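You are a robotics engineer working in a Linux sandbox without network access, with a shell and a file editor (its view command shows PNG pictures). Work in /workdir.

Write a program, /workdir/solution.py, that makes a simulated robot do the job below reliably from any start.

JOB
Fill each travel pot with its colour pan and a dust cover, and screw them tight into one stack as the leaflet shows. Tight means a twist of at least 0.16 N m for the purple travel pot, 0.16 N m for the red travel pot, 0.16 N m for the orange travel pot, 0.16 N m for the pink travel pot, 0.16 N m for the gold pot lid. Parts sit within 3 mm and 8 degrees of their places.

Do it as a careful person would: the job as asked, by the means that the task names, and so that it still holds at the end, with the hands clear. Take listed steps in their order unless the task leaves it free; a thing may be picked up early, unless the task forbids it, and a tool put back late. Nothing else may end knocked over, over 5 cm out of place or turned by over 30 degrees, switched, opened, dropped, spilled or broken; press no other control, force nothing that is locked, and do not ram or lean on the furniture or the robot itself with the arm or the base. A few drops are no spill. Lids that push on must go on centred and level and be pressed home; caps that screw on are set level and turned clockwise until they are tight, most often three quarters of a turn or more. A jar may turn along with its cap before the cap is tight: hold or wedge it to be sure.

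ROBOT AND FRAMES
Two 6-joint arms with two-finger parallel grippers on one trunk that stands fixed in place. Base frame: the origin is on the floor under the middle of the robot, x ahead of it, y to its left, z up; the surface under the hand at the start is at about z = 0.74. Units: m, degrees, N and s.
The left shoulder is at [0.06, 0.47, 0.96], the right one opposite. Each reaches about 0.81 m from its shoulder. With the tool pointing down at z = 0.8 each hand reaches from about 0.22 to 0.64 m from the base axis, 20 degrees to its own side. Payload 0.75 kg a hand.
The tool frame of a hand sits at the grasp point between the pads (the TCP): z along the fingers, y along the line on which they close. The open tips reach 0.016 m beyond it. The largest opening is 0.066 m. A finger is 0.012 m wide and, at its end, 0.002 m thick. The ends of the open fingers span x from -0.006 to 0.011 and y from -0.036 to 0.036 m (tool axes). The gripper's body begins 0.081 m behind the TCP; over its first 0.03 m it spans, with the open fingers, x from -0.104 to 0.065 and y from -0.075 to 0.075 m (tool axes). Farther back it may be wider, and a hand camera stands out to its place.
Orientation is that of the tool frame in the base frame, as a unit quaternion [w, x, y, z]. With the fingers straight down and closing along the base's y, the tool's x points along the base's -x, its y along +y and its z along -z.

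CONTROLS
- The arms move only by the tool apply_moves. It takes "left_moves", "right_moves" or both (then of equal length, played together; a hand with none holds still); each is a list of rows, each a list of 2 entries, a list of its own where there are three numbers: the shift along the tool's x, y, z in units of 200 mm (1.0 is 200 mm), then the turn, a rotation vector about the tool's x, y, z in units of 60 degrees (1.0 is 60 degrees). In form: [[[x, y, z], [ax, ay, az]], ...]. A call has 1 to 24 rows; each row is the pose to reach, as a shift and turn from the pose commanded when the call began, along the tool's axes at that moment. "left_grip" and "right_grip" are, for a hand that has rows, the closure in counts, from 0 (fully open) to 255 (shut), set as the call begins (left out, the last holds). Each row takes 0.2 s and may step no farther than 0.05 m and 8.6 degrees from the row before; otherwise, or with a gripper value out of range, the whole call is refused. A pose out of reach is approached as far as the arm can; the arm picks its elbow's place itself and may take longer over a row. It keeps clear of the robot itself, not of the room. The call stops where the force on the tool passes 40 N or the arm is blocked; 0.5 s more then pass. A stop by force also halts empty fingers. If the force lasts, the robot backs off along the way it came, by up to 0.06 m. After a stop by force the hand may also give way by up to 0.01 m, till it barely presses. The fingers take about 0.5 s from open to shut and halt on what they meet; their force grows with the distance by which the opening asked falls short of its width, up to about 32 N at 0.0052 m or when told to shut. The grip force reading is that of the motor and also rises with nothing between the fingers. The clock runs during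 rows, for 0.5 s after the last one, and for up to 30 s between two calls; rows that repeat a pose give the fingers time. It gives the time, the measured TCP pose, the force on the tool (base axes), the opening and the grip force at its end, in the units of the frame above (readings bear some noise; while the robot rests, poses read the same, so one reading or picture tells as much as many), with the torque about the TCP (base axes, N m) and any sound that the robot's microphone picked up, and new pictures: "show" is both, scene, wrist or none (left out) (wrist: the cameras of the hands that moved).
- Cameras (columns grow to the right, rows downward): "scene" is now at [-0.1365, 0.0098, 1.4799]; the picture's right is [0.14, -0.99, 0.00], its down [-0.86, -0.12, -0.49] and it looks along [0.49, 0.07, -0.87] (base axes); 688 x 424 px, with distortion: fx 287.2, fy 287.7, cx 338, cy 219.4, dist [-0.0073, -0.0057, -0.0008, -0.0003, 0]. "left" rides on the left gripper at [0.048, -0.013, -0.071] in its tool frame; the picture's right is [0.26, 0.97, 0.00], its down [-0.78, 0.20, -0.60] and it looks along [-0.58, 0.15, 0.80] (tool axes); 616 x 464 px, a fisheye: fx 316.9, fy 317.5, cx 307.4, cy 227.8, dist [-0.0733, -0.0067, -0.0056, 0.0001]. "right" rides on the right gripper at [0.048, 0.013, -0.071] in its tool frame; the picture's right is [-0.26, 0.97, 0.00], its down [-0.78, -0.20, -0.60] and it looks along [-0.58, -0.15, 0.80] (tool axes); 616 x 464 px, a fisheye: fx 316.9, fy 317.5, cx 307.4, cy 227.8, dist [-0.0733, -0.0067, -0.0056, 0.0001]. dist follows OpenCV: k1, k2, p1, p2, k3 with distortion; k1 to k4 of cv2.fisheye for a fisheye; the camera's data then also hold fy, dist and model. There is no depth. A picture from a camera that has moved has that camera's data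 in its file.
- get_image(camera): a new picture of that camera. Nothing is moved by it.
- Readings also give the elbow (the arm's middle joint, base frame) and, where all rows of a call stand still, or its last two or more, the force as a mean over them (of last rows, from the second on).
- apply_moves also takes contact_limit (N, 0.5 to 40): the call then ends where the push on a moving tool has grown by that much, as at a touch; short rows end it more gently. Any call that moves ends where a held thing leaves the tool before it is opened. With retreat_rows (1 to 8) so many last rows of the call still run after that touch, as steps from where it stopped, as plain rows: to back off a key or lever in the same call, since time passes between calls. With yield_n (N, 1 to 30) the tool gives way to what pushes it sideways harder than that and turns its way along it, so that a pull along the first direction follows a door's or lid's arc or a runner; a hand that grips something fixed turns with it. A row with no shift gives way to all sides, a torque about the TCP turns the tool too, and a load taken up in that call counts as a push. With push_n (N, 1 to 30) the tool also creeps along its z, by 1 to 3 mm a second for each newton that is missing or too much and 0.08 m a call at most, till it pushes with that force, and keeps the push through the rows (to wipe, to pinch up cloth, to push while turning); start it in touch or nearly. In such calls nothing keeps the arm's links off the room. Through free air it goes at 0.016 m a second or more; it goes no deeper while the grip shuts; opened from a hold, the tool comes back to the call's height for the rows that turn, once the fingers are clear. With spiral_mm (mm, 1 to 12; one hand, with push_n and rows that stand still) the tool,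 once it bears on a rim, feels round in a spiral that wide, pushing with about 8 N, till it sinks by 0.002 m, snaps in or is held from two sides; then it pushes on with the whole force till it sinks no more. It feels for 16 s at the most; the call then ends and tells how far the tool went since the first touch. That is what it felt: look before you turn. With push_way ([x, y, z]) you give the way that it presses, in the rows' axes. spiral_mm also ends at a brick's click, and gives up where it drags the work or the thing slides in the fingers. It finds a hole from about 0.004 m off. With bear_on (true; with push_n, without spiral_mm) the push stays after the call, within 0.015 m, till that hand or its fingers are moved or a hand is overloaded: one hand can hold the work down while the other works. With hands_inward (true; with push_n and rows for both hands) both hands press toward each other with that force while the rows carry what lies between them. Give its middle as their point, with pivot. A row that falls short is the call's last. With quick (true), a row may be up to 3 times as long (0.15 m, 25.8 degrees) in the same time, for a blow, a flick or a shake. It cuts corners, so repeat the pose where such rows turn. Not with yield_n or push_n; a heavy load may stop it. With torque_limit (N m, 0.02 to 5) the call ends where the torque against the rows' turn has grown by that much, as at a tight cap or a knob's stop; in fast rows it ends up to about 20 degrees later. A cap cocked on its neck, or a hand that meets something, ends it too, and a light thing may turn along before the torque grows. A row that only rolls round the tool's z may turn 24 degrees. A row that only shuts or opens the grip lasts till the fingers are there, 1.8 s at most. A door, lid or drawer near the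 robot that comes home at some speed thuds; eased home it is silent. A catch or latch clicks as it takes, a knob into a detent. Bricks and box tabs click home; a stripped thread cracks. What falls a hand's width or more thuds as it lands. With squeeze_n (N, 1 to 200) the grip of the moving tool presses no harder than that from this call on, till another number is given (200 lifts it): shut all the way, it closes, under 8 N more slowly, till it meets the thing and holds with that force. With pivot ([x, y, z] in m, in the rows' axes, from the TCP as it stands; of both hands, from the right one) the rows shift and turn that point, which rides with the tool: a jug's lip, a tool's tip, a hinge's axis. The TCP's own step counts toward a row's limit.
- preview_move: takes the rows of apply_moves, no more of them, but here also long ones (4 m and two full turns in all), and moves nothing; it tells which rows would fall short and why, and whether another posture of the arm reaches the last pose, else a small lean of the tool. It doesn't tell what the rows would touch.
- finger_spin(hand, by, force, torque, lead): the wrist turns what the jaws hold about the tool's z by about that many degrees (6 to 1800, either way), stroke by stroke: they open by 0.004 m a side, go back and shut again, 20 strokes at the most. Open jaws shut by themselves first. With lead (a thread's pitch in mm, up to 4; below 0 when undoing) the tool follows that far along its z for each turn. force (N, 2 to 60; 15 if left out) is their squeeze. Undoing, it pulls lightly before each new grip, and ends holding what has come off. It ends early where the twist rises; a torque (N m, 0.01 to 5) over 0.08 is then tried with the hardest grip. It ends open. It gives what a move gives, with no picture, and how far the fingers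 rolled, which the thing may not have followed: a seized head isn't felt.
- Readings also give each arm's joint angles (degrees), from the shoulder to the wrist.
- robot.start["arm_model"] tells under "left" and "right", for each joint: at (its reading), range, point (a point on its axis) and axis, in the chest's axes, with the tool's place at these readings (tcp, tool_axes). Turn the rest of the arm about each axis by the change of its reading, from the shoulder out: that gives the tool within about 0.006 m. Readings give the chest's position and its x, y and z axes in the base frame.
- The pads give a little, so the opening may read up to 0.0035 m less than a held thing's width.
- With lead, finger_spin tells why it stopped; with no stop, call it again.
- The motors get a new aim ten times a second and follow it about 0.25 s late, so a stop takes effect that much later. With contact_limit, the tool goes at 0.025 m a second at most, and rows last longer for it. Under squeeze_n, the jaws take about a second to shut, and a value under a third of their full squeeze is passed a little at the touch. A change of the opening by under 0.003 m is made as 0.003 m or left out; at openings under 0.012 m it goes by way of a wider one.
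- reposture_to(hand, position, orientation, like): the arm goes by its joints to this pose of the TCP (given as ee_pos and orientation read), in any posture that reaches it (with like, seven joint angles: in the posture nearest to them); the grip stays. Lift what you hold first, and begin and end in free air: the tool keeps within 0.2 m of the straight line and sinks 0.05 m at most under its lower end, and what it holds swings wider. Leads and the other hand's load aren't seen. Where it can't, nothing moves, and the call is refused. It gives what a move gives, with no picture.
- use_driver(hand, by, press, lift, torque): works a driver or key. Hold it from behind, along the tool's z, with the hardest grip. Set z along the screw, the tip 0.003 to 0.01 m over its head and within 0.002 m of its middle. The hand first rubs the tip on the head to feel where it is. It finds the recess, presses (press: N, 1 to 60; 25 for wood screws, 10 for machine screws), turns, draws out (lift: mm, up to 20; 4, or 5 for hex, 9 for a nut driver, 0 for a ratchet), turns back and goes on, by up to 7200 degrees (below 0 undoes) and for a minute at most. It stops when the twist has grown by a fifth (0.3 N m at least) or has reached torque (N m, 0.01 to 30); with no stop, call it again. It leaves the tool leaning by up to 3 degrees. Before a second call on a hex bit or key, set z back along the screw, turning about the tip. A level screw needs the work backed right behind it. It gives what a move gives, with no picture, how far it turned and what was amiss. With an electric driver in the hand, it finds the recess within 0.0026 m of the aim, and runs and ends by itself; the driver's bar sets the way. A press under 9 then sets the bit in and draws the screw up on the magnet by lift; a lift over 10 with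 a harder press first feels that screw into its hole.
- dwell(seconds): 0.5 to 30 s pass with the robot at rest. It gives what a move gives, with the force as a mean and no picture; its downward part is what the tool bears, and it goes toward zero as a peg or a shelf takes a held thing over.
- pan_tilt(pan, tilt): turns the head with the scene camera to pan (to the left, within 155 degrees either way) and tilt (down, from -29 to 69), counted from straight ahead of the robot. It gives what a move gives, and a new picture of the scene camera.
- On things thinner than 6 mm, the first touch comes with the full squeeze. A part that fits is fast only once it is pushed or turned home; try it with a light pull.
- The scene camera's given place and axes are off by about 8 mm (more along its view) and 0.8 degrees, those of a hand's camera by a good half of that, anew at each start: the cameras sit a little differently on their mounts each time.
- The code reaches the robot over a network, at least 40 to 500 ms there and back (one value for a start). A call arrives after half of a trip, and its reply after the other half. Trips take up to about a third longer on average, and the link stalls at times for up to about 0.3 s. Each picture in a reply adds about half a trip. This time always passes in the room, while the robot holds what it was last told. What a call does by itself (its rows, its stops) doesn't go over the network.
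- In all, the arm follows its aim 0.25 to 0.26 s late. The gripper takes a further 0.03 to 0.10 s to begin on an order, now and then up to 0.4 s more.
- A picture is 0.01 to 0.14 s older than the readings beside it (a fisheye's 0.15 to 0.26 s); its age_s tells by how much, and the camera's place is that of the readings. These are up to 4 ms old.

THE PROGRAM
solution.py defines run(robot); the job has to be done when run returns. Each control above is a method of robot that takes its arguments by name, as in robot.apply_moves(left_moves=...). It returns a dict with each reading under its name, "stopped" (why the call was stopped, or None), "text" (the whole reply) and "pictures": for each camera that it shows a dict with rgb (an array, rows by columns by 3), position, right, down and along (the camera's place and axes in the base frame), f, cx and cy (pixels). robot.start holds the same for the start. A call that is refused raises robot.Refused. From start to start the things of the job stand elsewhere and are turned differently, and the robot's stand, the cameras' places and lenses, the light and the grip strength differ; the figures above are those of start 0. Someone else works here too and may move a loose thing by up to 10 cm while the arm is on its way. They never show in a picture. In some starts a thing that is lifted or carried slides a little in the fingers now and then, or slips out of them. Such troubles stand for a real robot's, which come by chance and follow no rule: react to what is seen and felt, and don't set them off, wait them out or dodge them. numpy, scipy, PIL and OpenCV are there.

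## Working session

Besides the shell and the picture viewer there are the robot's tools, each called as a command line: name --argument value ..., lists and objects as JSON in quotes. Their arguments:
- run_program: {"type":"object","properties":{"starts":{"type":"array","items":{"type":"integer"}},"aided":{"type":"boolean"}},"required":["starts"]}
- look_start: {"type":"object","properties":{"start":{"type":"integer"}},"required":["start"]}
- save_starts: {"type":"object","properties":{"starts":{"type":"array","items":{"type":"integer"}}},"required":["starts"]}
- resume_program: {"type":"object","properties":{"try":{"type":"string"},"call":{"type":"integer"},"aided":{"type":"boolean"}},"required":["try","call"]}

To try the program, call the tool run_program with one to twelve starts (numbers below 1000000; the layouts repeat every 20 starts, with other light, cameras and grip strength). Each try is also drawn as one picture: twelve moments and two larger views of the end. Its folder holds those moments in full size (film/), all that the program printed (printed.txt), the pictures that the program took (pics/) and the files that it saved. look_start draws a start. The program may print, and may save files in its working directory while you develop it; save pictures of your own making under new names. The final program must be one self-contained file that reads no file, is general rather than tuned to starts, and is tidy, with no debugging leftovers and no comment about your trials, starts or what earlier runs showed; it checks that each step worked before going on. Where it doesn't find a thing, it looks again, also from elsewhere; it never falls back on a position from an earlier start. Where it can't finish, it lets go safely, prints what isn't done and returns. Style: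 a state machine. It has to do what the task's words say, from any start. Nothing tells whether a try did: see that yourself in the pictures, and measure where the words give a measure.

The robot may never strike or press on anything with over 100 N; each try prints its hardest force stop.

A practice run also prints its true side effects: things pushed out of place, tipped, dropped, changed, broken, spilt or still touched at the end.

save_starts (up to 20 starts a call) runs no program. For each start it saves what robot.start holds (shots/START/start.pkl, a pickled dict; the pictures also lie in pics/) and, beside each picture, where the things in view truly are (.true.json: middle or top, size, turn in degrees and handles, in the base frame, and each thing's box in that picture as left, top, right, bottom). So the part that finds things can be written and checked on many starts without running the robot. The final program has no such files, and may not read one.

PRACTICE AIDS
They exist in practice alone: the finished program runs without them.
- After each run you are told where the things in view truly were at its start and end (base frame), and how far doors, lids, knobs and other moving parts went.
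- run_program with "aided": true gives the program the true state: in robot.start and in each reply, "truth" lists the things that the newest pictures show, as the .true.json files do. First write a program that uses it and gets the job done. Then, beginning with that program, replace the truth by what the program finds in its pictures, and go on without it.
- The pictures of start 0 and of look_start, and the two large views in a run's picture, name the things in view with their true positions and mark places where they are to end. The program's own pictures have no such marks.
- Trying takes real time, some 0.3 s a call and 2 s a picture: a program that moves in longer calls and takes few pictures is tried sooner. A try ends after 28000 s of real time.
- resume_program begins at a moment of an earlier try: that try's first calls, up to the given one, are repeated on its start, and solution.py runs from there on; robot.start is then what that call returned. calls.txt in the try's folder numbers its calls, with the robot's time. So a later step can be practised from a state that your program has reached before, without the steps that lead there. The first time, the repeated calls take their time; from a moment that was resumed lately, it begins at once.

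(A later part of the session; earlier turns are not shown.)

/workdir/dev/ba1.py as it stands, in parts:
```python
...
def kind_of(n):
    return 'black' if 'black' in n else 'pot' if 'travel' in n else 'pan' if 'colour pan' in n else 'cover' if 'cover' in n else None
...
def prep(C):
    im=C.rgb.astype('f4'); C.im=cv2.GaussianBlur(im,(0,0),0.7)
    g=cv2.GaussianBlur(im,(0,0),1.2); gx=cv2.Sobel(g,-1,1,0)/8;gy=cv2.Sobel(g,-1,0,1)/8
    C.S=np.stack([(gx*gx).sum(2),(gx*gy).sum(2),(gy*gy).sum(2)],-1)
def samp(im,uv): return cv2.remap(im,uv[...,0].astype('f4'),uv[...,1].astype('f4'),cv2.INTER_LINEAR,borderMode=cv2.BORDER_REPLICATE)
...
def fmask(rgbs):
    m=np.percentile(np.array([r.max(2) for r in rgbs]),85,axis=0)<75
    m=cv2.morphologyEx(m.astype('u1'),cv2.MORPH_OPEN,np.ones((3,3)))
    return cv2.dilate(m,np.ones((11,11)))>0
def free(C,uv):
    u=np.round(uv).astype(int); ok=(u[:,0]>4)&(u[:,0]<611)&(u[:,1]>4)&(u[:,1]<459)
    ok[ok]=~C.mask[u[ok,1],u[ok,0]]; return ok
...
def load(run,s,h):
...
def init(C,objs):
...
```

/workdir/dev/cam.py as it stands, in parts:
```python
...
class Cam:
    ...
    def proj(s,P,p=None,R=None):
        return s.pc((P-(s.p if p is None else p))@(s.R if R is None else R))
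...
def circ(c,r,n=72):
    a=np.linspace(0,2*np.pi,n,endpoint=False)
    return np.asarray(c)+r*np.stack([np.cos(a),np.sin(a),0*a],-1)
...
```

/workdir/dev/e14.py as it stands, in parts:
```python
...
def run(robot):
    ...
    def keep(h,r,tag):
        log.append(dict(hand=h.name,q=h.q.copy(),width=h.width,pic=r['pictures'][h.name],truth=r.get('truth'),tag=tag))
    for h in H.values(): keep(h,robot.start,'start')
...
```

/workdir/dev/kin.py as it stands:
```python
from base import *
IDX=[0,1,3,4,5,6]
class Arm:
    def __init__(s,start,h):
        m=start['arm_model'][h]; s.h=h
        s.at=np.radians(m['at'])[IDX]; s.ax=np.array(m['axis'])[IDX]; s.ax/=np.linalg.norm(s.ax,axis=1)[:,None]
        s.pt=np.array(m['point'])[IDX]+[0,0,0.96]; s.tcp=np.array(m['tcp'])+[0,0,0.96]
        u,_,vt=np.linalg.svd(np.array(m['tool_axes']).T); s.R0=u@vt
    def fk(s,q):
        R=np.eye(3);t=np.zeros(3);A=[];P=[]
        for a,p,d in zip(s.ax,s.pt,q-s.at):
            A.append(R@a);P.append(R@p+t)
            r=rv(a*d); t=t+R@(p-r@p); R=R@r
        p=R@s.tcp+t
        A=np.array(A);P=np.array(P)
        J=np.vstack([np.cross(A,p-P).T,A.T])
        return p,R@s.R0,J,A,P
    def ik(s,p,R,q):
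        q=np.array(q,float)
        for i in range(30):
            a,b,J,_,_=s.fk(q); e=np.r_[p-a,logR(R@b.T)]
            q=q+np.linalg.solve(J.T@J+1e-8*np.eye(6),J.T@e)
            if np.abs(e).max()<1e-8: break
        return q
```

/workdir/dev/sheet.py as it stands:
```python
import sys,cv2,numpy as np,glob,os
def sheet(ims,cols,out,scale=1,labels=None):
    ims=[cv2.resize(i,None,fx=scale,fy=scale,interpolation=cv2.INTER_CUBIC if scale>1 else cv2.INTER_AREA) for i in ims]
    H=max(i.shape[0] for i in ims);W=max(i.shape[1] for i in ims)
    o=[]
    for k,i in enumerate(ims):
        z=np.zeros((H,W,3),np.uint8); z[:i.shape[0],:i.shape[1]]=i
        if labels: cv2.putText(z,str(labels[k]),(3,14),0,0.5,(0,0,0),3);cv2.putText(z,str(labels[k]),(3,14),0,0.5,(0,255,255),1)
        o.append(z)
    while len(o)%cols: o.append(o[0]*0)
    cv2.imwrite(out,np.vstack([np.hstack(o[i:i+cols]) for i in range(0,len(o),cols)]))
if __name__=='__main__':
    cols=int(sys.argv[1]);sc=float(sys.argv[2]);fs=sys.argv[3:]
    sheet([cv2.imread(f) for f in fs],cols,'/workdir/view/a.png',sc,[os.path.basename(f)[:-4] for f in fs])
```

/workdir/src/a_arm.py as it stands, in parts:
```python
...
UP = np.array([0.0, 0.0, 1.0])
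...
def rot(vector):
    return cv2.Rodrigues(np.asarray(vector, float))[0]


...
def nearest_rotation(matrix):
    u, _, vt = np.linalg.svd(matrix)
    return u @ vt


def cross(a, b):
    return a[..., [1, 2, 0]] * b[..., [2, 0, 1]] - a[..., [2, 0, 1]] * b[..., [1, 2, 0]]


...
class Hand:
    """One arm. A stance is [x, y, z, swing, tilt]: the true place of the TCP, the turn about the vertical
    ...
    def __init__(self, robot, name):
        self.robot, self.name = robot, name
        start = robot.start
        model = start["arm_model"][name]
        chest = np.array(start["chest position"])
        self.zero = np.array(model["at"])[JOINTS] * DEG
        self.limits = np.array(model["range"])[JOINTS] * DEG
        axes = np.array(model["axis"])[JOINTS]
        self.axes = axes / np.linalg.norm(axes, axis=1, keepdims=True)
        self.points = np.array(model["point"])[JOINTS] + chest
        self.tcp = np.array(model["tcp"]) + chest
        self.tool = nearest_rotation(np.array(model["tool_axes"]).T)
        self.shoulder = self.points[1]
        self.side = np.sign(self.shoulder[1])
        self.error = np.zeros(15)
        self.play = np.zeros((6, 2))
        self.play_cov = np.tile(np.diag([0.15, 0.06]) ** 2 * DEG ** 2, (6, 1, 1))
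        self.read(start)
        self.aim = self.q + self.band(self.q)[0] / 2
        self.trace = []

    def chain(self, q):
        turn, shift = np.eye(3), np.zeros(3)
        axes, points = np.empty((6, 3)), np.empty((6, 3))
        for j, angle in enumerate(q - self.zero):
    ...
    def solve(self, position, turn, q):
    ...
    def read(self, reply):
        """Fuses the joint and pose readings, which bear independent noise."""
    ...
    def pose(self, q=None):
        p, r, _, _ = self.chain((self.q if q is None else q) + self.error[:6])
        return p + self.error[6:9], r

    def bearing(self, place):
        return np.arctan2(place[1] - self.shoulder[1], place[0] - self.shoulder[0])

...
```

View /workdir/view/a.png

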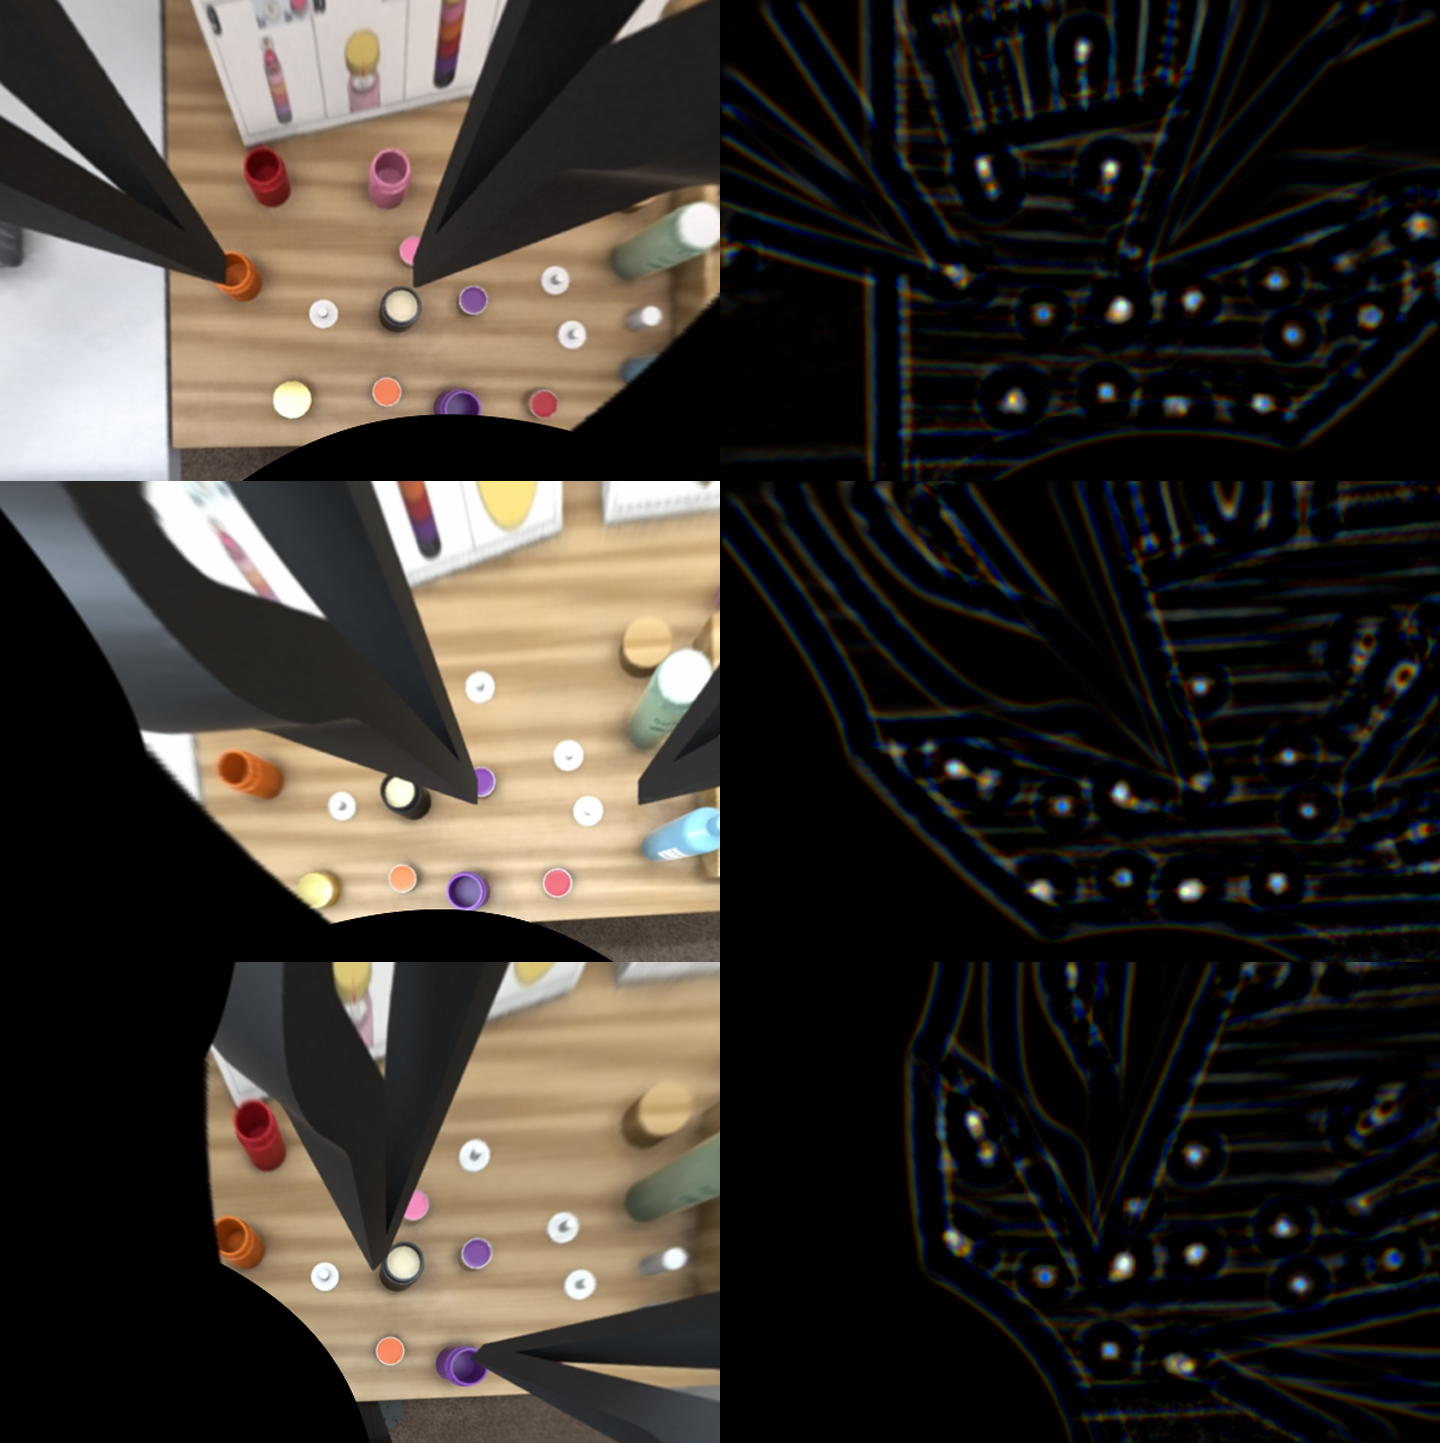

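```bash
cd /workdir && cat > dev/d2.py <<'EOF'
import sys; sys.path.insert(0,'dev')
from ba1 import *
import plot
LAY=pickle.load(open('dev/layouts.pkl','rb'))
rows=[]
def ring(r,h,n=24): return circ([0,0,h],r,n)
for s in range(10):
    L=pickle.load(open(f'runs/017_start{s}/log.pkl','rb'))['log']
    objs=[(kind_of(x['name']),np.array(x['centre'][:2])) for x in LAY[s] if kind_of(x['name'])]
    for h in ('left','right'):
        V=[Cam(v['pic']) for v in L if v['hand']==h]; m=fmask([C.rgb for C in V])
        for C in V:
            prep(C); C.mask=m
            if not init(C,objs): continue
            wood=[]
            for x in LAY[s]:
                uv=C.proj(ring(0.042,0.74)+np.r_[x['centre'][:2],0],C.tp,C.tR); ok=free(C,uv); 
                if ok.any() and ((np.r_[x['centre']]-C.tp)@C.tR)[2]>0.1: wood.append(samp(C.im,uv[ok][None])[0])
            wood=np.median(np.vstack(wood),0)
            for x in LAY[s]:
                n=x['name']; o=np.r_[x['centre'][:2],0.74]; d=C.tp-o; c=-d@C.tR
                if d[2]/np.linalg.norm(d)<0.6 or c[2]<0.55*np.linalg.norm(c): continue
                if 'travel' in n or 'balm' in n: P=ring(0.0205,0.0313)
                elif 'pan' in n: P=ring(0.01,0.0105)
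                elif 'cover' in n: P=ring(0.014,0.001)
                elif 'gold' in n: P=ring(0.018,0.013)
                elif 'bamboo jar' in n: P=ring(0.018,0.014)
                else: continue
                uv=C.proj(P+o,C.tp,C.tR)
                if not free(C,uv).all(): continue
                rows.append((s,h,n,np.median(samp(C.im,uv[None])[0],0),wood))
pickle.dump(rows,open('dev/d2.pkl','wb'))
EOF
python3 dev/d2.py; cat > dev/d3.py <<'EOF'
import pickle,numpy as np,cv2,sys
sys.path.insert(0,'dev'); import plot
rows=pickle.load(open('dev/d2.pkl','rb'))
def hsv(c): return cv2.cvtColor(np.float32(c)[None,None]/255,cv2.COLOR_RGB2HSV)[0,0]
W=np.array([r[4] for r in rows]); print('wood',W.mean(0),np.percentile([hsv(w) for w in W],[0,5,50,95,100],axis=0).round(2))
ref=np.array([200,160,115.])
for norm in (0,1):
  print('norm',norm)
  for n in sorted(set(r[2] for r in rows)):
    X=np.array([hsv(r[3]*(ref/r[4] if norm else 1)) for r in rows if r[2]==n]); X[:,0]=(X[:,0]+120)%360-120
    p=np.percentile(X,[0,3,50,97,100],axis=0)
    print('%-20s %3d'%(n,len(X)),'H',p[:,0].round(0),'S',p[:,1].round(2),'V',p[:,2].round(2))
EOF
python3 dev/d3.py
```

```text
wood [175.13213  142.04222  105.060875] [[27.86  0.27  0.48]
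 [29.03  0.3   0.58]
 [31.21  0.41  0.68]
 [35.97  0.46  0.84]
 [37.63  0.47  0.91]]
norm 0
black balm pot        48 H [ 18.  22.  33.  47. 182.] S [0.03 0.08 0.23 0.4  0.41] V [0.22 0.22 0.33 0.62 0.65]
dust cover           204 H [-112.  -78.   35.  196.  203.] S [0.   0.   0.04 0.12 0.47] V [0.67 0.79 0.95 1.   1.  ]
gold pot lid          53 H [ 33.  35.  47.  65. 180.] S [0.   0.   0.45 0.57 0.58] V [0.55 0.55 0.83 1.   1.  ]
orange colour pan     50 H [13. 16. 19. 22. 23.] S [0.4  0.44 0.71 0.81 0.81] V [0.74 0.8  0.95 1.   1.  ]
orange travel pot     44 H [-5. 17. 23. 25. 27.] S [0.39 0.51 0.68 0.77 0.8 ] V [0.61 0.64 0.81 0.98 0.98]
pink colour pan       53 H [-36. -35. -23. -13. -12.] S [0.25 0.25 0.39 0.47 0.48] V [0.83 0.83 0.94 1.   1.  ]
pink travel pot       45 H [-33. -31. -17.  -7.   6.] S [0.14 0.21 0.32 0.41 0.47] V [0.58 0.72 0.86 0.98 0.99]
purple colour pan     47 H [-89. -88. -68. -57. -55.] S [0.31 0.33 0.47 0.56 0.56] V [0.45 0.46 0.54 0.79 0.85]
purple travel pot     46 H [-87. -86. -71.  29.  35.] S [0.19 0.25 0.43 0.51 0.53] V [0.39 0.43 0.56 0.76 0.78]
red colour pan        51 H [-7. -5. -1.  2.  3.] S [0.43 0.45 0.58 0.7  0.76] V [0.57 0.63 0.75 0.99 1.  ]
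red travel pot        48 H [-6. -4.  0.  5. 30.] S [0.31 0.43 0.69 0.75 0.87] V [0.37 0.52 0.67 0.93 0.97]
norm 1
black balm pot        48 H [26. 28. 33. 39. 45.] S [0.12 0.13 0.28 0.39 0.41] V [0.25 0.28 0.37 0.63 0.76]
dust cover           204 H [-114.   25.   37.  147.  230.] S [0.   0.02 0.07 0.18 0.42] V [0.82 0.9  1.07 1.16 1.19]
gold pot lid          53 H [ -3.  34.  44. 120. 211.] S [0.   0.03 0.47 0.55 0.56] V [0.64 0.67 0.91 1.22 1.3 ]
orange colour pan     50 H [16. 17. 19. 22. 23.] S [0.51 0.55 0.73 0.8  0.81] V [0.86 0.94 1.05 1.15 1.17]
orange travel pot     44 H [-11.  19.  23.  25.  27.] S [0.37 0.56 0.7  0.78 0.8 ] V [0.71 0.76 0.97 1.08 1.12]
pink colour pan       53 H [-30. -26. -17. -13. -12.] S [0.24 0.25 0.4  0.46 0.47] V [0.89 0.91 1.06 1.19 1.19]
pink travel pot       45 H [-27. -24. -14.  -7.  12.] S [0.15 0.21 0.32 0.42 0.47] V [0.75 0.8  0.99 1.13 1.21]
purple colour pan     47 H [-75. -73. -68. -53. -49.] S [0.26 0.28 0.47 0.55 0.57] V [0.53 0.53 0.61 0.71 0.73]
purple travel pot     46 H [-76. -76. -67.  30.  40.] S [0.22 0.27 0.41 0.5  0.51] V [0.49 0.51 0.65 0.76 0.84]
red colour pan        51 H [-3. -3. -1.  1.  2.] S [0.42 0.45 0.59 0.71 0.76] V [0.74 0.77 0.86 0.95 0.97]
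red travel pot        48 H [-2. -1.  1.  8. 30.] S [0.31 0.48 0.69 0.74 0.87] V [0.49 0.67 0.76 0.91 1.  ]
```

```bash
cd /workdir && python3 - <<'EOF'
import re
s=open('src/a_arm.py').read()
s=s.replace('''        self.error = np.zeros(15)
''','''        self.error = np.zeros(15)
        self.finger_fit = None
''')
s=s.replace('''        self.trace = []
''','''        self.trace = []
        picture, (p, r) = start["pictures"][name], self.pose()
        lens = nearest_rotation(np.array([picture["right"], picture["down"], picture["along"]]).T)
        self.nominal_mount = r.T @ (picture["position"] - p), r.T @ lens
''')
s=s.replace('''    def bearing(self, place):''','''    def mount(self, error=None):
        error = self.error[9:] if error is None else error
        return self.nominal_mount[0] + error[:3], rot(error[3:]) @ self.nominal_mount[1]

    def bearing(self, place):''')
open('src/a_arm.py','w').write(s)
EOF
cat > src/b_view.py <<'EOF'


TABLE = 0.74
MM = 0.001
HUES = {"purple": (-100, -42), "pink": (-42, -6), "red": (-6, 10), "orange": (10, 29)}
WOOD = np.array([200.0, 160.0, 115.0])

# One finger in the tool frame as x, y beyond its inner face, z.
FINGER_EDGES = MM * np.array([[[-2.14, 0.09, 14.2], [-27.22, 7.09, -55.9]], [[4.98, -0.14, 16.1], [-4.19, 0.13, 15.8]],
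                              [[8.83, 3.4, 13.3], [15.36, 17.46, -19.1]]])
FINGER_OUTLINE = MM * np.array([[-4.5, 0, 16], [7, 0, 16.5], [9, 3.4, 13.3], [15.4, 17.5, -19], [18, 23, -33], [19, 41, -34],
                                [21, 44, -47], [5, 60, -80], [-33, 8, -72]])


def circle(radius, height, count):
    angle = np.arange(count) * 2 * np.pi / count
    return np.stack([radius * np.cos(angle), radius * np.sin(angle), np.full(count, height)], axis=1)


def unit(vectors):
    return vectors / np.linalg.norm(vectors, axis=-1, keepdims=True)


def sample(image, pixels):
    grid = np.atleast_3d(pixels.astype(np.float32)) if pixels.ndim == 3 else pixels.astype(np.float32)[None]
    values = cv2.remap(image, grid, None, cv2.INTER_LINEAR)
    return values if pixels.ndim == 3 else values[0]


class Shape:
    """A round part, given in mm: its solid rings (inner and outer radius, bottom, top), the circles that show
    as edges (radius, height, and +1, -1 or 0 for the near, the far or both sides) and a circle in its colour."""

    def __init__(self, solids, edges, paint, bright_rim=False):
        self.solids = MM * np.array(solids)
        self.edges = [(MM * radius, MM * height, side) for radius, height, side in edges]
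        self.paint = circle(MM * paint[0], MM * paint[1], 32)
        self.bright_rim = bright_rim
        self.radius, self.height = self.solids[:, 1].max(), self.solids[:, 3].max()

    def visible(self, points, eye):
        along = points[:, None] + unit(eye - points)[:, None] * np.arange(1, 45)[:, None] * MM
        radial, height = np.hypot(along[..., 0], along[..., 1]), along[..., 2]
        hidden = [(radial > a) & (radial < b) & (height > c) & (height < d) for a, b, c, d in self.solids]
        return ~np.any(hidden, axis=(0, 2))

    def outline(self, eye, count):
        points = np.vstack([circle(radius, height, count) for radius, height, _ in self.edges])
        sides = np.repeat([side for _, _, side in self.edges], count)
        facing = (unit(points[:, :2]) * unit(eye - points)[:, :2]).sum(axis=1)
        return points[self.visible(points, eye) & (sides * facing >= 0.1 * abs(sides))]


POT_SOLIDS = [(0, 24.9, 0, 24.5), (19.25, 21.8, 0, 31.3)]
POT = Shape(POT_SOLIDS, [(19.25, 31.3, 0), (21.8, 31.3, -1), (24.9, 24.5, -1), (24.9, 0, 1)], (20.5, 31.3))
PAN = Shape([(0, 18, 0, 10.5)], [(17.6, 10.5, 0)], (12, 10.5), bright_rim=True)
COVER = Shape([(0, 18.55, 0, 1), (0, 6, 0, 10)], [(18.55, 1, 0)], (14, 1))
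LID = Shape([(0, 25, 0, 13)], [(24.7, 13, 0), (25, 0, 1)], (19, 13))


class Fit:
    """Where a picture shows a part: the middle of its foot, its axis and how well its edges agree."""

    def __init__(self, view, shape, place, axis, support, information):
        self.view, self.shape, self.place, self.axis, self.support = view, shape, place, axis, support
        position, turn = view.camera()
        self.name, self.seen = None, turn.T @ (place - position)
        way, distance = unit(self.seen), np.linalg.norm(self.seen)
        pixel = distance / view.focal[0]
        spread = np.linalg.inv(turn.T @ information @ turn + np.eye(3) / 0.05 ** 2) + (0.25 * pixel) ** 2 * np.eye(3)
        spread += (0.35 * pixel * distance / shape.radius) ** 2 * np.outer(way, way)
        self.weight = np.linalg.cholesky(np.linalg.inv(spread)).T


class View:
    """A picture of a hand's camera with the joint angles at which it was taken."""

    def __init__(self, hand):
        picture = hand.reply["pictures"][hand.name]
        self.hand, self.q, self.width = hand, hand.q.copy(), hand.width
        self.focal = np.array([picture["f"], picture["fy"]])
        self.centre = np.array([picture["cx"] + 0.9, picture["cy"] + 0.3])
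        self.dist = picture["dist"]
        self.image = cv2.GaussianBlur(picture["rgb"].astype(np.float32), (0, 0), 0.7)
        hue, saturation, value = cv2.split(cv2.cvtColor(self.image / 255, cv2.COLOR_RGB2HSV))
        wooden = (abs(hue - 32) < 9) & (abs(saturation - 0.38) < 0.16) & (value > 0.45)
        self.gain = WOOD / np.median(self.image[wooden], axis=0) if wooden.sum() > 3000 else np.ones(3)
        self.mask_fingers()

    def camera(self):
        (p, r), (offset, turn) = self.hand.pose(self.q), self.hand.mount()
        return p + r @ offset, r @ turn

    def pixels(self, points, camera=None):
        position, turn = camera or self.camera()
        local = (points - position) @ turn
        radial = np.hypot(local[..., 0], local[..., 1]) + 1e-12
        angle = np.minimum(np.arctan2(radial, local[..., 2]), 1.35)
        bent = angle * np.polyval(np.r_[self.dist[::-1], 1], angle * angle)
        return local[..., :2] * (bent / radial)[..., None] * self.focal + self.centre

    def finger_points(self, points):
        moved = points + [0, self.width / 2, 0]
        return np.array([moved, moved * [1, -1, 1]])

    def mask_fingers(self):
        mask = np.zeros(self.image.shape[:2], np.uint8)
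        cv2.circle(mask, tuple(self.centre.astype(int).tolist()), 300, 1, -1)
        share = np.linspace(0, 1, 8)[:, None]
        ring = FINGER_OUTLINE[:, None] * (1 - share) + np.roll(FINGER_OUTLINE, -1, axis=0)[:, None] * share
        for finger in self.finger_points(ring.reshape(-1, 3)):
            cv2.fillPoly(mask, [np.round(self.pixels(finger, self.hand.mount())).astype(np.int32)], 0)
        self.mask = cv2.erode(mask, np.ones((9, 9)), borderValue=0).astype(np.float32)

    def shows(self, pixels):
        return sample(self.mask, pixels) > 0.99

    def colours(self, rgb):
        """Hue, saturation and value with the table's wood as the reference for cast and exposure."""
        hsv = cv2.cvtColor(np.float32(rgb * self.gain / 255).reshape(-1, 1, 3), cv2.COLOR_RGB2HSV).reshape(np.shape(rgb))
        return (hsv[..., 0] + 120) % 360 - 120, hsv[..., 1], hsv[..., 2]

    def wooden(self, pixels):
        hue, saturation, value = self.colours(sample(self.image, pixels))
        return (abs(hue - 32) < 7) & (abs(saturation - 0.42) < 0.14) & (value > 0.4)

    def normals(self, points, tangents, camera):
        pixels = self.pixels(points, camera)
        along = unit(self.pixels(points + 1e-4 * tangents, camera) - pixels)
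        return pixels, along[:, ::-1] * [-1, 1]

    def edges(self, pixels, normals, reach, ridge=False):
        """Offset along each normal to the nearest strong edge or bright line, and its strength."""
        steps = np.arange(-reach - 1, reach + 1.01, 0.5)
        lines = sample(self.image, pixels[:, None] + normals[:, None] * steps[:, None])
        if ridge:
            pale = lines.min(axis=2)
            response = 2 * pale[:, 2:-2] - 0.5 * (pale[:, :-4] + pale[:, 4:])
            response = (response - response.min(axis=1, keepdims=True)) / 2
        else:
            response = np.linalg.norm(lines[:, 3:-1] - lines[:, 1:-3], axis=2)
        steps = steps[2:-2]
        before, middle, after = response[:, :-2], response[:, 1:-1], response[:, 2:]
        peaks = middle * (middle >= before) * (middle >= after)
        best = np.arange(len(pixels)), np.argmax(peaks * np.exp(-0.5 * (steps[1:-1] / reach) ** 2), axis=1)
        bend = np.minimum(before[best] - 2 * middle[best] + after[best], -1e-6)
        return steps[1:-1][best[1]] + 0.25 * np.clip((before[best] - after[best]) / bend, -1, 1), peaks[best]

    def fit(self, shape, place, axis=UP, spread=(0.01, 0.01, 0.003), lean=1e-4, reaches=(3, 2, 2)):
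        """Fits a part's edges, starting from a guess that is good to the given spread and lean."""
        camera = self.camera()
        side = unit(cross(axis, np.array([1.0, 0, 0])))
        frame = np.array([cross(side, axis), side, axis]).T
        count = int(np.clip(9 / np.linalg.norm(place - camera[0]), 28, 90))
        prior = np.diag(1 / np.r_[spread, lean, lean] ** 2)
        state = np.zeros(5)
        for reach in reaches:
            turn, foot = rot(frame[:, :2] @ state[3:]) @ frame, place + state[:3]
            local = shape.outline(turn.T @ (camera[0] - foot), count)
            arms = local @ turn.T
            pixels, normals = self.normals(foot + arms, unit(cross(turn[:, 2], arms)), camera)
            offsets, strengths = self.edges(pixels, normals, reach, shape.bright_rim)
            shown = self.shows(pixels)
            if shown.mean() < 0.3:
                return None
            slope = np.stack([((self.pixels(foot + arms + step, camera) - pixels) * normals).sum(axis=1) / 1e-5
                              for step in 1e-5 * np.eye(3)], axis=1)
            jac = np.hstack([slope, cross(arms, slope) @ frame[:, :2]])
            found, step = shown & (strengths > 4), np.zeros(5)
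            for scale in (reach, reach / 2, reach / 4, reach / 4):
                weights = found / (1 + ((offsets - jac @ step) / scale) ** 2) / 0.7 ** 2
                normal = jac.T @ (jac * weights[:, None])
                step = np.linalg.solve(normal + prior, jac.T @ (weights * offsets) - prior @ state)
            state += step
        support = (found & (abs(offsets - jac @ step) < 0.9)).sum() / max(shown.sum(), 0.6 * len(shown))
        return Fit(self, shape, place + state[:3], rot(frame[:, :2] @ state[3:]) @ axis, support, normal[:3, :3])

    def name_of(self, shape, place):
        """The part that a shape standing at this place would be by its colours, if any."""
        eye = self.camera()[0] - place
        around = circle(shape.radius + 0.006, 0, 32)
        inside, outside = self.pixels(place + shape.paint), self.pixels(place + around[shape.visible(around, eye)])
        inside, outside = inside[self.shows(inside)], outside[self.shows(outside)]
        if len(inside) < 14 or len(outside) < 8 or self.wooden(outside).mean() < 0.5:
            return None
        hue, saturation, value = self.colours(np.median(sample(self.image, inside), axis=0))
        if shape is LID:
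            return "lid" if (36 < hue < 70 and value > 0.55) or value > 1.1 else None
        if self.wooden(inside).mean() > 0.25:
            return None
        if shape is COVER:
            return "cover" if saturation < 0.2 and value > 0.75 else None
        if shape is POT and value < 0.45 and (saturation < 0.2 or (hue > 15 and saturation < 0.45)):
            return "black pot"
        for colour, (low, high) in HUES.items():
            if low <= hue < high and saturation > (0.48 if colour == "orange" else 0.16):
                return colour + (" pot" if shape is POT else " pan")
        return None

    def detect(self, shapes=(POT, PAN, COVER, LID), height_spread=0.002):
        """Finds the parts that stand on the table by their round tops, seen from straight above."""
        position = self.camera()[0]
        cell, level = 0.0015, TABLE + 0.015
        half = min(1.5 * (position[2] - level), 0.36)
        span = np.arange(-half, half, cell)
        grid = np.dstack([*np.meshgrid(position[0] + span, position[1] + span), np.full((len(span),) * 2, level)])
        pixels = self.pixels(grid)
        usable = np.float32(self.shows(pixels) & (np.hypot(span, span[:, None]) < half))
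        plan = sample(self.image, pixels)
        gx, gy = cv2.Sobel(plan, -1, 1, 0) / 8, cv2.Sobel(plan, -1, 0, 1) / 8
        norm = usable / ((gx * gx + gy * gy).sum(axis=2) + 6.0 ** 2)
        fields = (gx * gx - gy * gy).sum(axis=2) * norm, 2 * (gx * gy).sum(axis=2) * norm
        rows, columns = np.mgrid[-24:25, -24:25]
        angle, fits = 2 * np.arctan2(rows, columns), []
        for shape in shapes:
            radius, height, _ = shape.edges[0]
            scale = (position[2] - level) / (position[2] - TABLE - height)
            ring = np.exp(-0.5 * ((np.hypot(rows, columns) - radius * scale / cell) / 0.8) ** 2)
            ring /= ring.sum()
            score = cv2.filter2D(fields[0], -1, ring * np.cos(angle)) + cv2.filter2D(fields[1], -1, ring * np.sin(angle))
            score /= np.maximum(cv2.filter2D(usable, -1, ring), 0.7)
            for top in grid[(score > 0.3) & (score == cv2.dilate(score, np.ones((13, 13))))]:
                place = position + (top - position) / scale - UP * height
                fit = self.name_of(shape, place) and self.fit(shape, place, spread=(0.01, 0.01, height_spread))
                if fit and fit.support > 0.5:
                    fit.name = self.name_of(shape, fit.place)
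                    fits += [fit] * bool(fit.name)
        kept = []
        for fit in sorted(fits, key=lambda f: -f.support - f.shape.radius / 0.02):
            if all(np.linalg.norm(fit.place - other.place) > 0.03 for other in kept):
                kept.append(fit)
        return kept


def fit_mount(hand, views):
    """Finds how the camera sits on the hand from the edges of the fingers."""
    share = [np.linspace(0, 1, count)[:, None] for count in (14, 5, 12)]
    points = np.vstack([a + (b - a) * t for (a, b), t in zip(FINGER_EDGES, share)])
    ahead = np.vstack([a + (b - a) * (t + 0.01) for (a, b), t in zip(FINGER_EDGES, share)])
    view = views[0]
    points, ahead = view.finger_points(points).reshape(-1, 3), view.finger_points(ahead).reshape(-1, 3)
    tangents = unit(ahead - points)
    grey = np.minimum(np.max([v.image.max(axis=2) for v in views], axis=0), 130)
    pixels, normals = view.normals(points, tangents, hand.nominal_mount)
    middles = view.pixels(view.finger_points(FINGER_EDGES.mean(axis=(0, 1))), hand.nominal_mount)
    outward = normals * np.sign(((pixels - np.repeat(middles, len(points) // 2, axis=0)) * normals).sum(axis=1))[:, None]
    shifts = MM * np.mgrid[-12:13:1.5, -12:13:1.5, -12:13:1.5].reshape(3, -1).T
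    trials = view.pixels(points - shifts[:, None], hand.nominal_mount)
    contrast = (sample(grey, trials + 3 * outward) - sample(grey, trials - 3 * outward)).mean(axis=1)
    error = np.r_[shifts[contrast.argmax()], 0, 0, 0]
    expected, prior = np.array([0, 0, 0, -0.006, -0.002, 0]), np.diag(1 / np.repeat([0.004, 0.005], 3) ** 2)
    for reach in (6, 4, 3, 3):
        pixels, normals = view.normals(points, tangents, hand.mount(error))
        found = np.array([v.edges(pixels, normals, reach) for v in views])
        offsets = np.array([np.median(o[s >= np.median(s)]) for o, s in found.transpose(2, 1, 0)])
        jac = np.stack([((view.pixels(points, hand.mount(error + step)) - pixels) * normals).sum(axis=1) / 1e-6
                        for step in 1e-6 * np.eye(6)], axis=1)
        step = np.zeros(6)
        for scale in (reach, reach / 3, reach / 6):
            weights = 1 / (1 + ((offsets - jac @ step) / scale) ** 2) / 0.6 ** 2
            normal = jac.T @ (jac * weights[:, None]) + prior
            step = np.linalg.solve(normal, jac.T @ (weights * offsets) - prior @ (error - expected))
        error += step
    hand.error[9:], hand.finger_fit = error, (error, normal)
    for v in views:
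        v.mask_fingers()
    return np.median(abs(offsets - jac @ step))
EOF
cat > dev/off.py <<'EOF'
import pickle,sys,time,glob
sys.path.insert(0,'dev')
for f in sorted(glob.glob('src/[a-c]_*.py')): exec(compile(open(f).read(),f,'exec'))
from sheet import sheet
np.set_printoptions(precision=2,suppress=True,linewidth=200)
LAY=pickle.load(open('dev/layouts.pkl','rb'))
def short(n):
    if 'dust' in n: return 'cover'
    if 'gold' in n: return 'lid'
    if 'travel' in n or 'balm' in n or 'colour pan' in n: return n.split()[0]+' '+n.split()[-1]
class Rb: pass
def load(path):
    D=pickle.load(open(path,'rb')); r=Rb(); r.start=dict(D['start']); r.start['pictures']={v['hand']:v['pic'] for v in D['log'] if v['tag']=='start'}
    H={n:Hand(r,n) for n in('left','right')}; V=[]
    for v in D['log']:
        h=H[v['hand']]; h.q=v['q']; h.width=v['width']; h.reply=dict(pictures={h.name:v['pic']}); V.append(View(h)); V[-1].tag=v['tag']; V[-1].truth=v.get('truth')
    return H,V
def overlay(v,fits,sc=1,extra=None):
    im=cv2.cvtColor(np.uint8(np.clip(v.image,0,255)),cv2.COLOR_RGB2BGR); 
    im[v.mask<0.5]=im[v.mask<0.5]*0.8+[40,0,0]
    im=cv2.resize(im,None,fx=sc,fy=sc,interpolation=cv2.INTER_CUBIC)
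    for f in fits:
        side=unit(cross(f.axis,np.array([1.,0,0]))); T=np.array([cross(side,f.axis),side,f.axis]).T
        P=f.shape.outline(T.T@(v.camera()[0]-f.place),int(30*sc))@T.T+f.place
        uv=(v.pixels(P)+0.5)*sc-0.5
        for u in uv: cv2.circle(im,tuple(np.round(u*16).astype(int).tolist()),8,(0,255,0),-1,cv2.LINE_AA,4)
        cv2.putText(im,'%s %.2f'%(f.name,f.support),tuple((uv.min(0)-[0,4]).astype(int).tolist()),0,0.45,(255,0,0),1,cv2.LINE_AA)
    return im
EOF
cat > dev/d4.py <<'EOF'
exec(open('dev/off.py').read())
for s in map(int,sys.argv[1:]):
    H,V=load(f'runs/017_start{s}/log.pkl')
    for h in H.values():
        t=time.time(); m=fit_mount(h,[v for v in V if v.hand is h]); print(s,h.name,'%.2f'%m,h.error[9:]*1000,np.sqrt(np.diag(np.linalg.inv(h.finger_fit[1])))*1000,'%.2f'%(time.time()-t))
t=time.time();ims=[overlay(v,v.detect(height_spread=0.01)) for v in V];print(time.time()-t)
sheet(ims,4,'view/a.png',0.8)
EOF
python3 dev/d4.py 0 1 2 3 4 5 6 7 9 8
```

```text
0 left 0.12 [-1.44 -1.03  3.94 -4.07  2.63  4.6 ] [0.12 0.2  0.19 1.72 2.09 1.55] 0.13
0 right 0.15 [-5.03 -2.26  1.65 -1.71  3.7   2.56] [0.12 0.19 0.19 1.7  2.1  1.43] 0.12
1 left 0.14 [ -1.74  -2.99  -5.45 -11.35  -5.76 -10.9 ] [0.15 0.21 0.23 1.74 2.23 1.54] 0.11
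1 right 0.06 [-1.36 -1.97 -1.18 -9.   -2.86  3.78] [0.13 0.22 0.21 1.8  2.17 1.55] 0.11
2 left 0.09 [-9.65  3.99  4.48 -6.79 -0.41 -3.48] [0.1  0.16 0.17 1.57 1.85 1.22] 0.11
2 right 0.08 [-0.56  0.95  2.97 -4.49  3.72 -0.7 ] [0.12 0.21 0.2  1.75 2.11 1.62] 0.11
3 left 0.09 [-1.37  2.95 -7.27 -2.97 -1.83 -1.43] [0.15 0.23 0.22 1.89 2.29 1.53] 0.11
3 right 0.10 [-0.4   0.36  1.69 -4.43 -1.69  1.53] [0.13 0.21 0.2  1.74 2.18 1.61] 0.11
4 left 0.11 [-7.05 -2.85 -3.96 -6.6  -8.2   8.39] [0.14 0.19 0.21 1.71 2.14 1.38] 0.11
4 right 0.12 [ 1.51  4.15 -2.34 -6.68 -9.05  6.62] [0.15 0.23 0.23 1.8  2.3  1.68] 0.11
5 left 0.10 [ 1.79 -1.78 -2.66 -4.86  0.27 -3.31] [0.14 0.23 0.22 1.81 2.21 1.65] 0.11
5 right 0.13 [-2.9   2.76  3.39 -7.28 -4.69  1.46] [0.12 0.2  0.2  1.8  2.12 1.52] 0.11
6 left 0.10 [ 1.65 -3.23  1.07 -1.46 -2.01 -3.52] [0.14 0.23 0.22 1.82 2.24 1.77] 0.11
6 right 0.08 [ 0.07 -0.26  2.9   0.17 -1.04 -6.12] [0.13 0.22 0.2  1.79 2.16 1.62] 0.11
7 left 0.08 [ 1.5   1.42 -4.28 -4.81 -6.81 -2.1 ] [0.14 0.23 0.22 1.77 2.23 1.66] 0.11
7 right 0.07 [ 4.92  4.5   2.72 -3.71 -4.39  0.93] [0.15 0.24 0.23 1.86 2.3  1.88] 0.11
9 left 0.09 [ 2.79  4.12 -0.72  3.97 -2.87 -7.06] [0.14 0.23 0.21 1.81 2.25 1.69] 0.11
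9 right 0.05 [-3.07  0.32  1.83 -4.41 -7.78 -1.08] [0.12 0.19 0.19 1.66 2.05 1.45] 0.11
8 left 0.12 [  1.45   0.68   1.5  -10.18  -6.42  -6.64] [0.14 0.23 0.21 1.85 2.26 1.68] 0.12
8 right 0.09 [-1.78  1.16  0.01  2.94 -2.46 -0.05] [0.13 0.2  0.2  1.68 2.12 1.51] 0.12
3.1163506507873535
```

View /workdir/view/a.png

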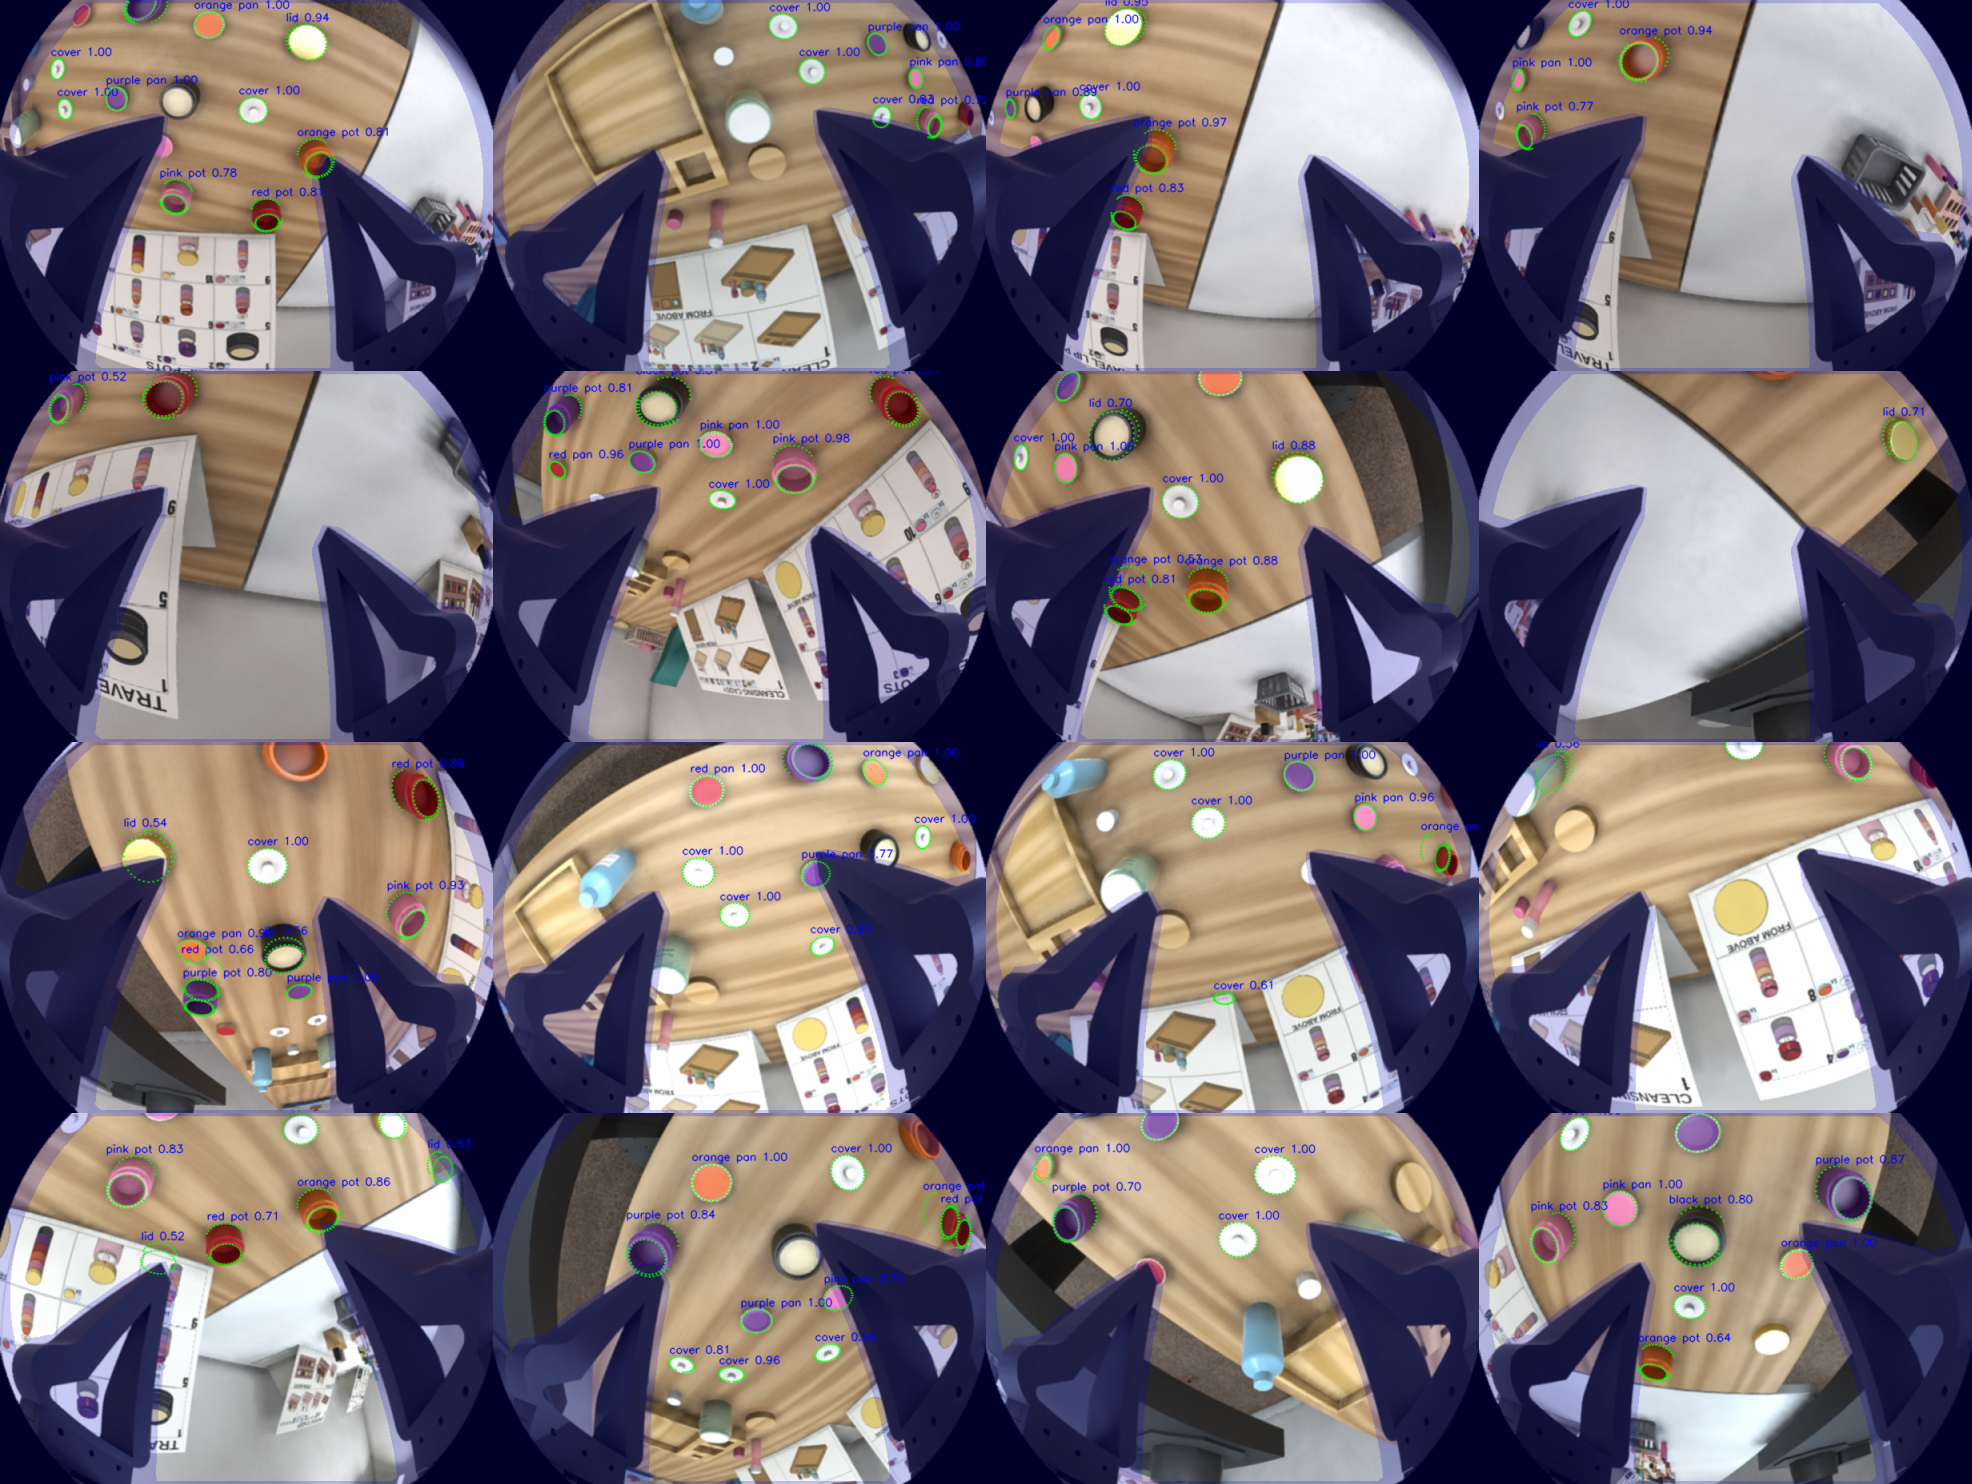

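```bash
cd /workdir && cat > dev/d5.py <<'EOF'
exec(open('dev/off.py').read())
ims=[]
for s,i,u,v in ((8,15,275,155),(8,13,380,175),(8,6,155,78),(8,6,390,135),(8,15,440,285),(8,7,530,88),(8,8,300,155),(8,13,200,175)):
    H,V=load(f'runs/017_start{s}/log.pkl'); rgb=pickle.load(open(f'runs/017_start{s}/log.pkl','rb'))['log'][i]['pic']['rgb']
    ims.append(cv2.getRectSubPix(rgb[...,::-1].copy(),(100,100),(u,v)))
sheet(ims,4,'view/a.png',4)
EOF
python3 dev/d5.py; ls runs/008_start1/pics | head -40
```

```text
061_right.json
061_right.png
062_right.json
062_right.png
063_right.json
063_right.png
065_right.json
065_right.png
071_right.json
071_right.png
072_right.json
072_right.png
074_right.json
074_right.png
075_right.json
075_right.png
076_right.json
076_right.png
078_right.json
078_right.png
079_right.json
079_right.png
080_right.json
080_right.png
082_right.json
082_right.png
088_right.json
088_right.png
089_right.json
089_right.png
091_right.json
091_right.png
092_right.json
092_right.png
093_right.json
093_right.png
095_right.json
095_right.png
096_right.json
096_right.png
```

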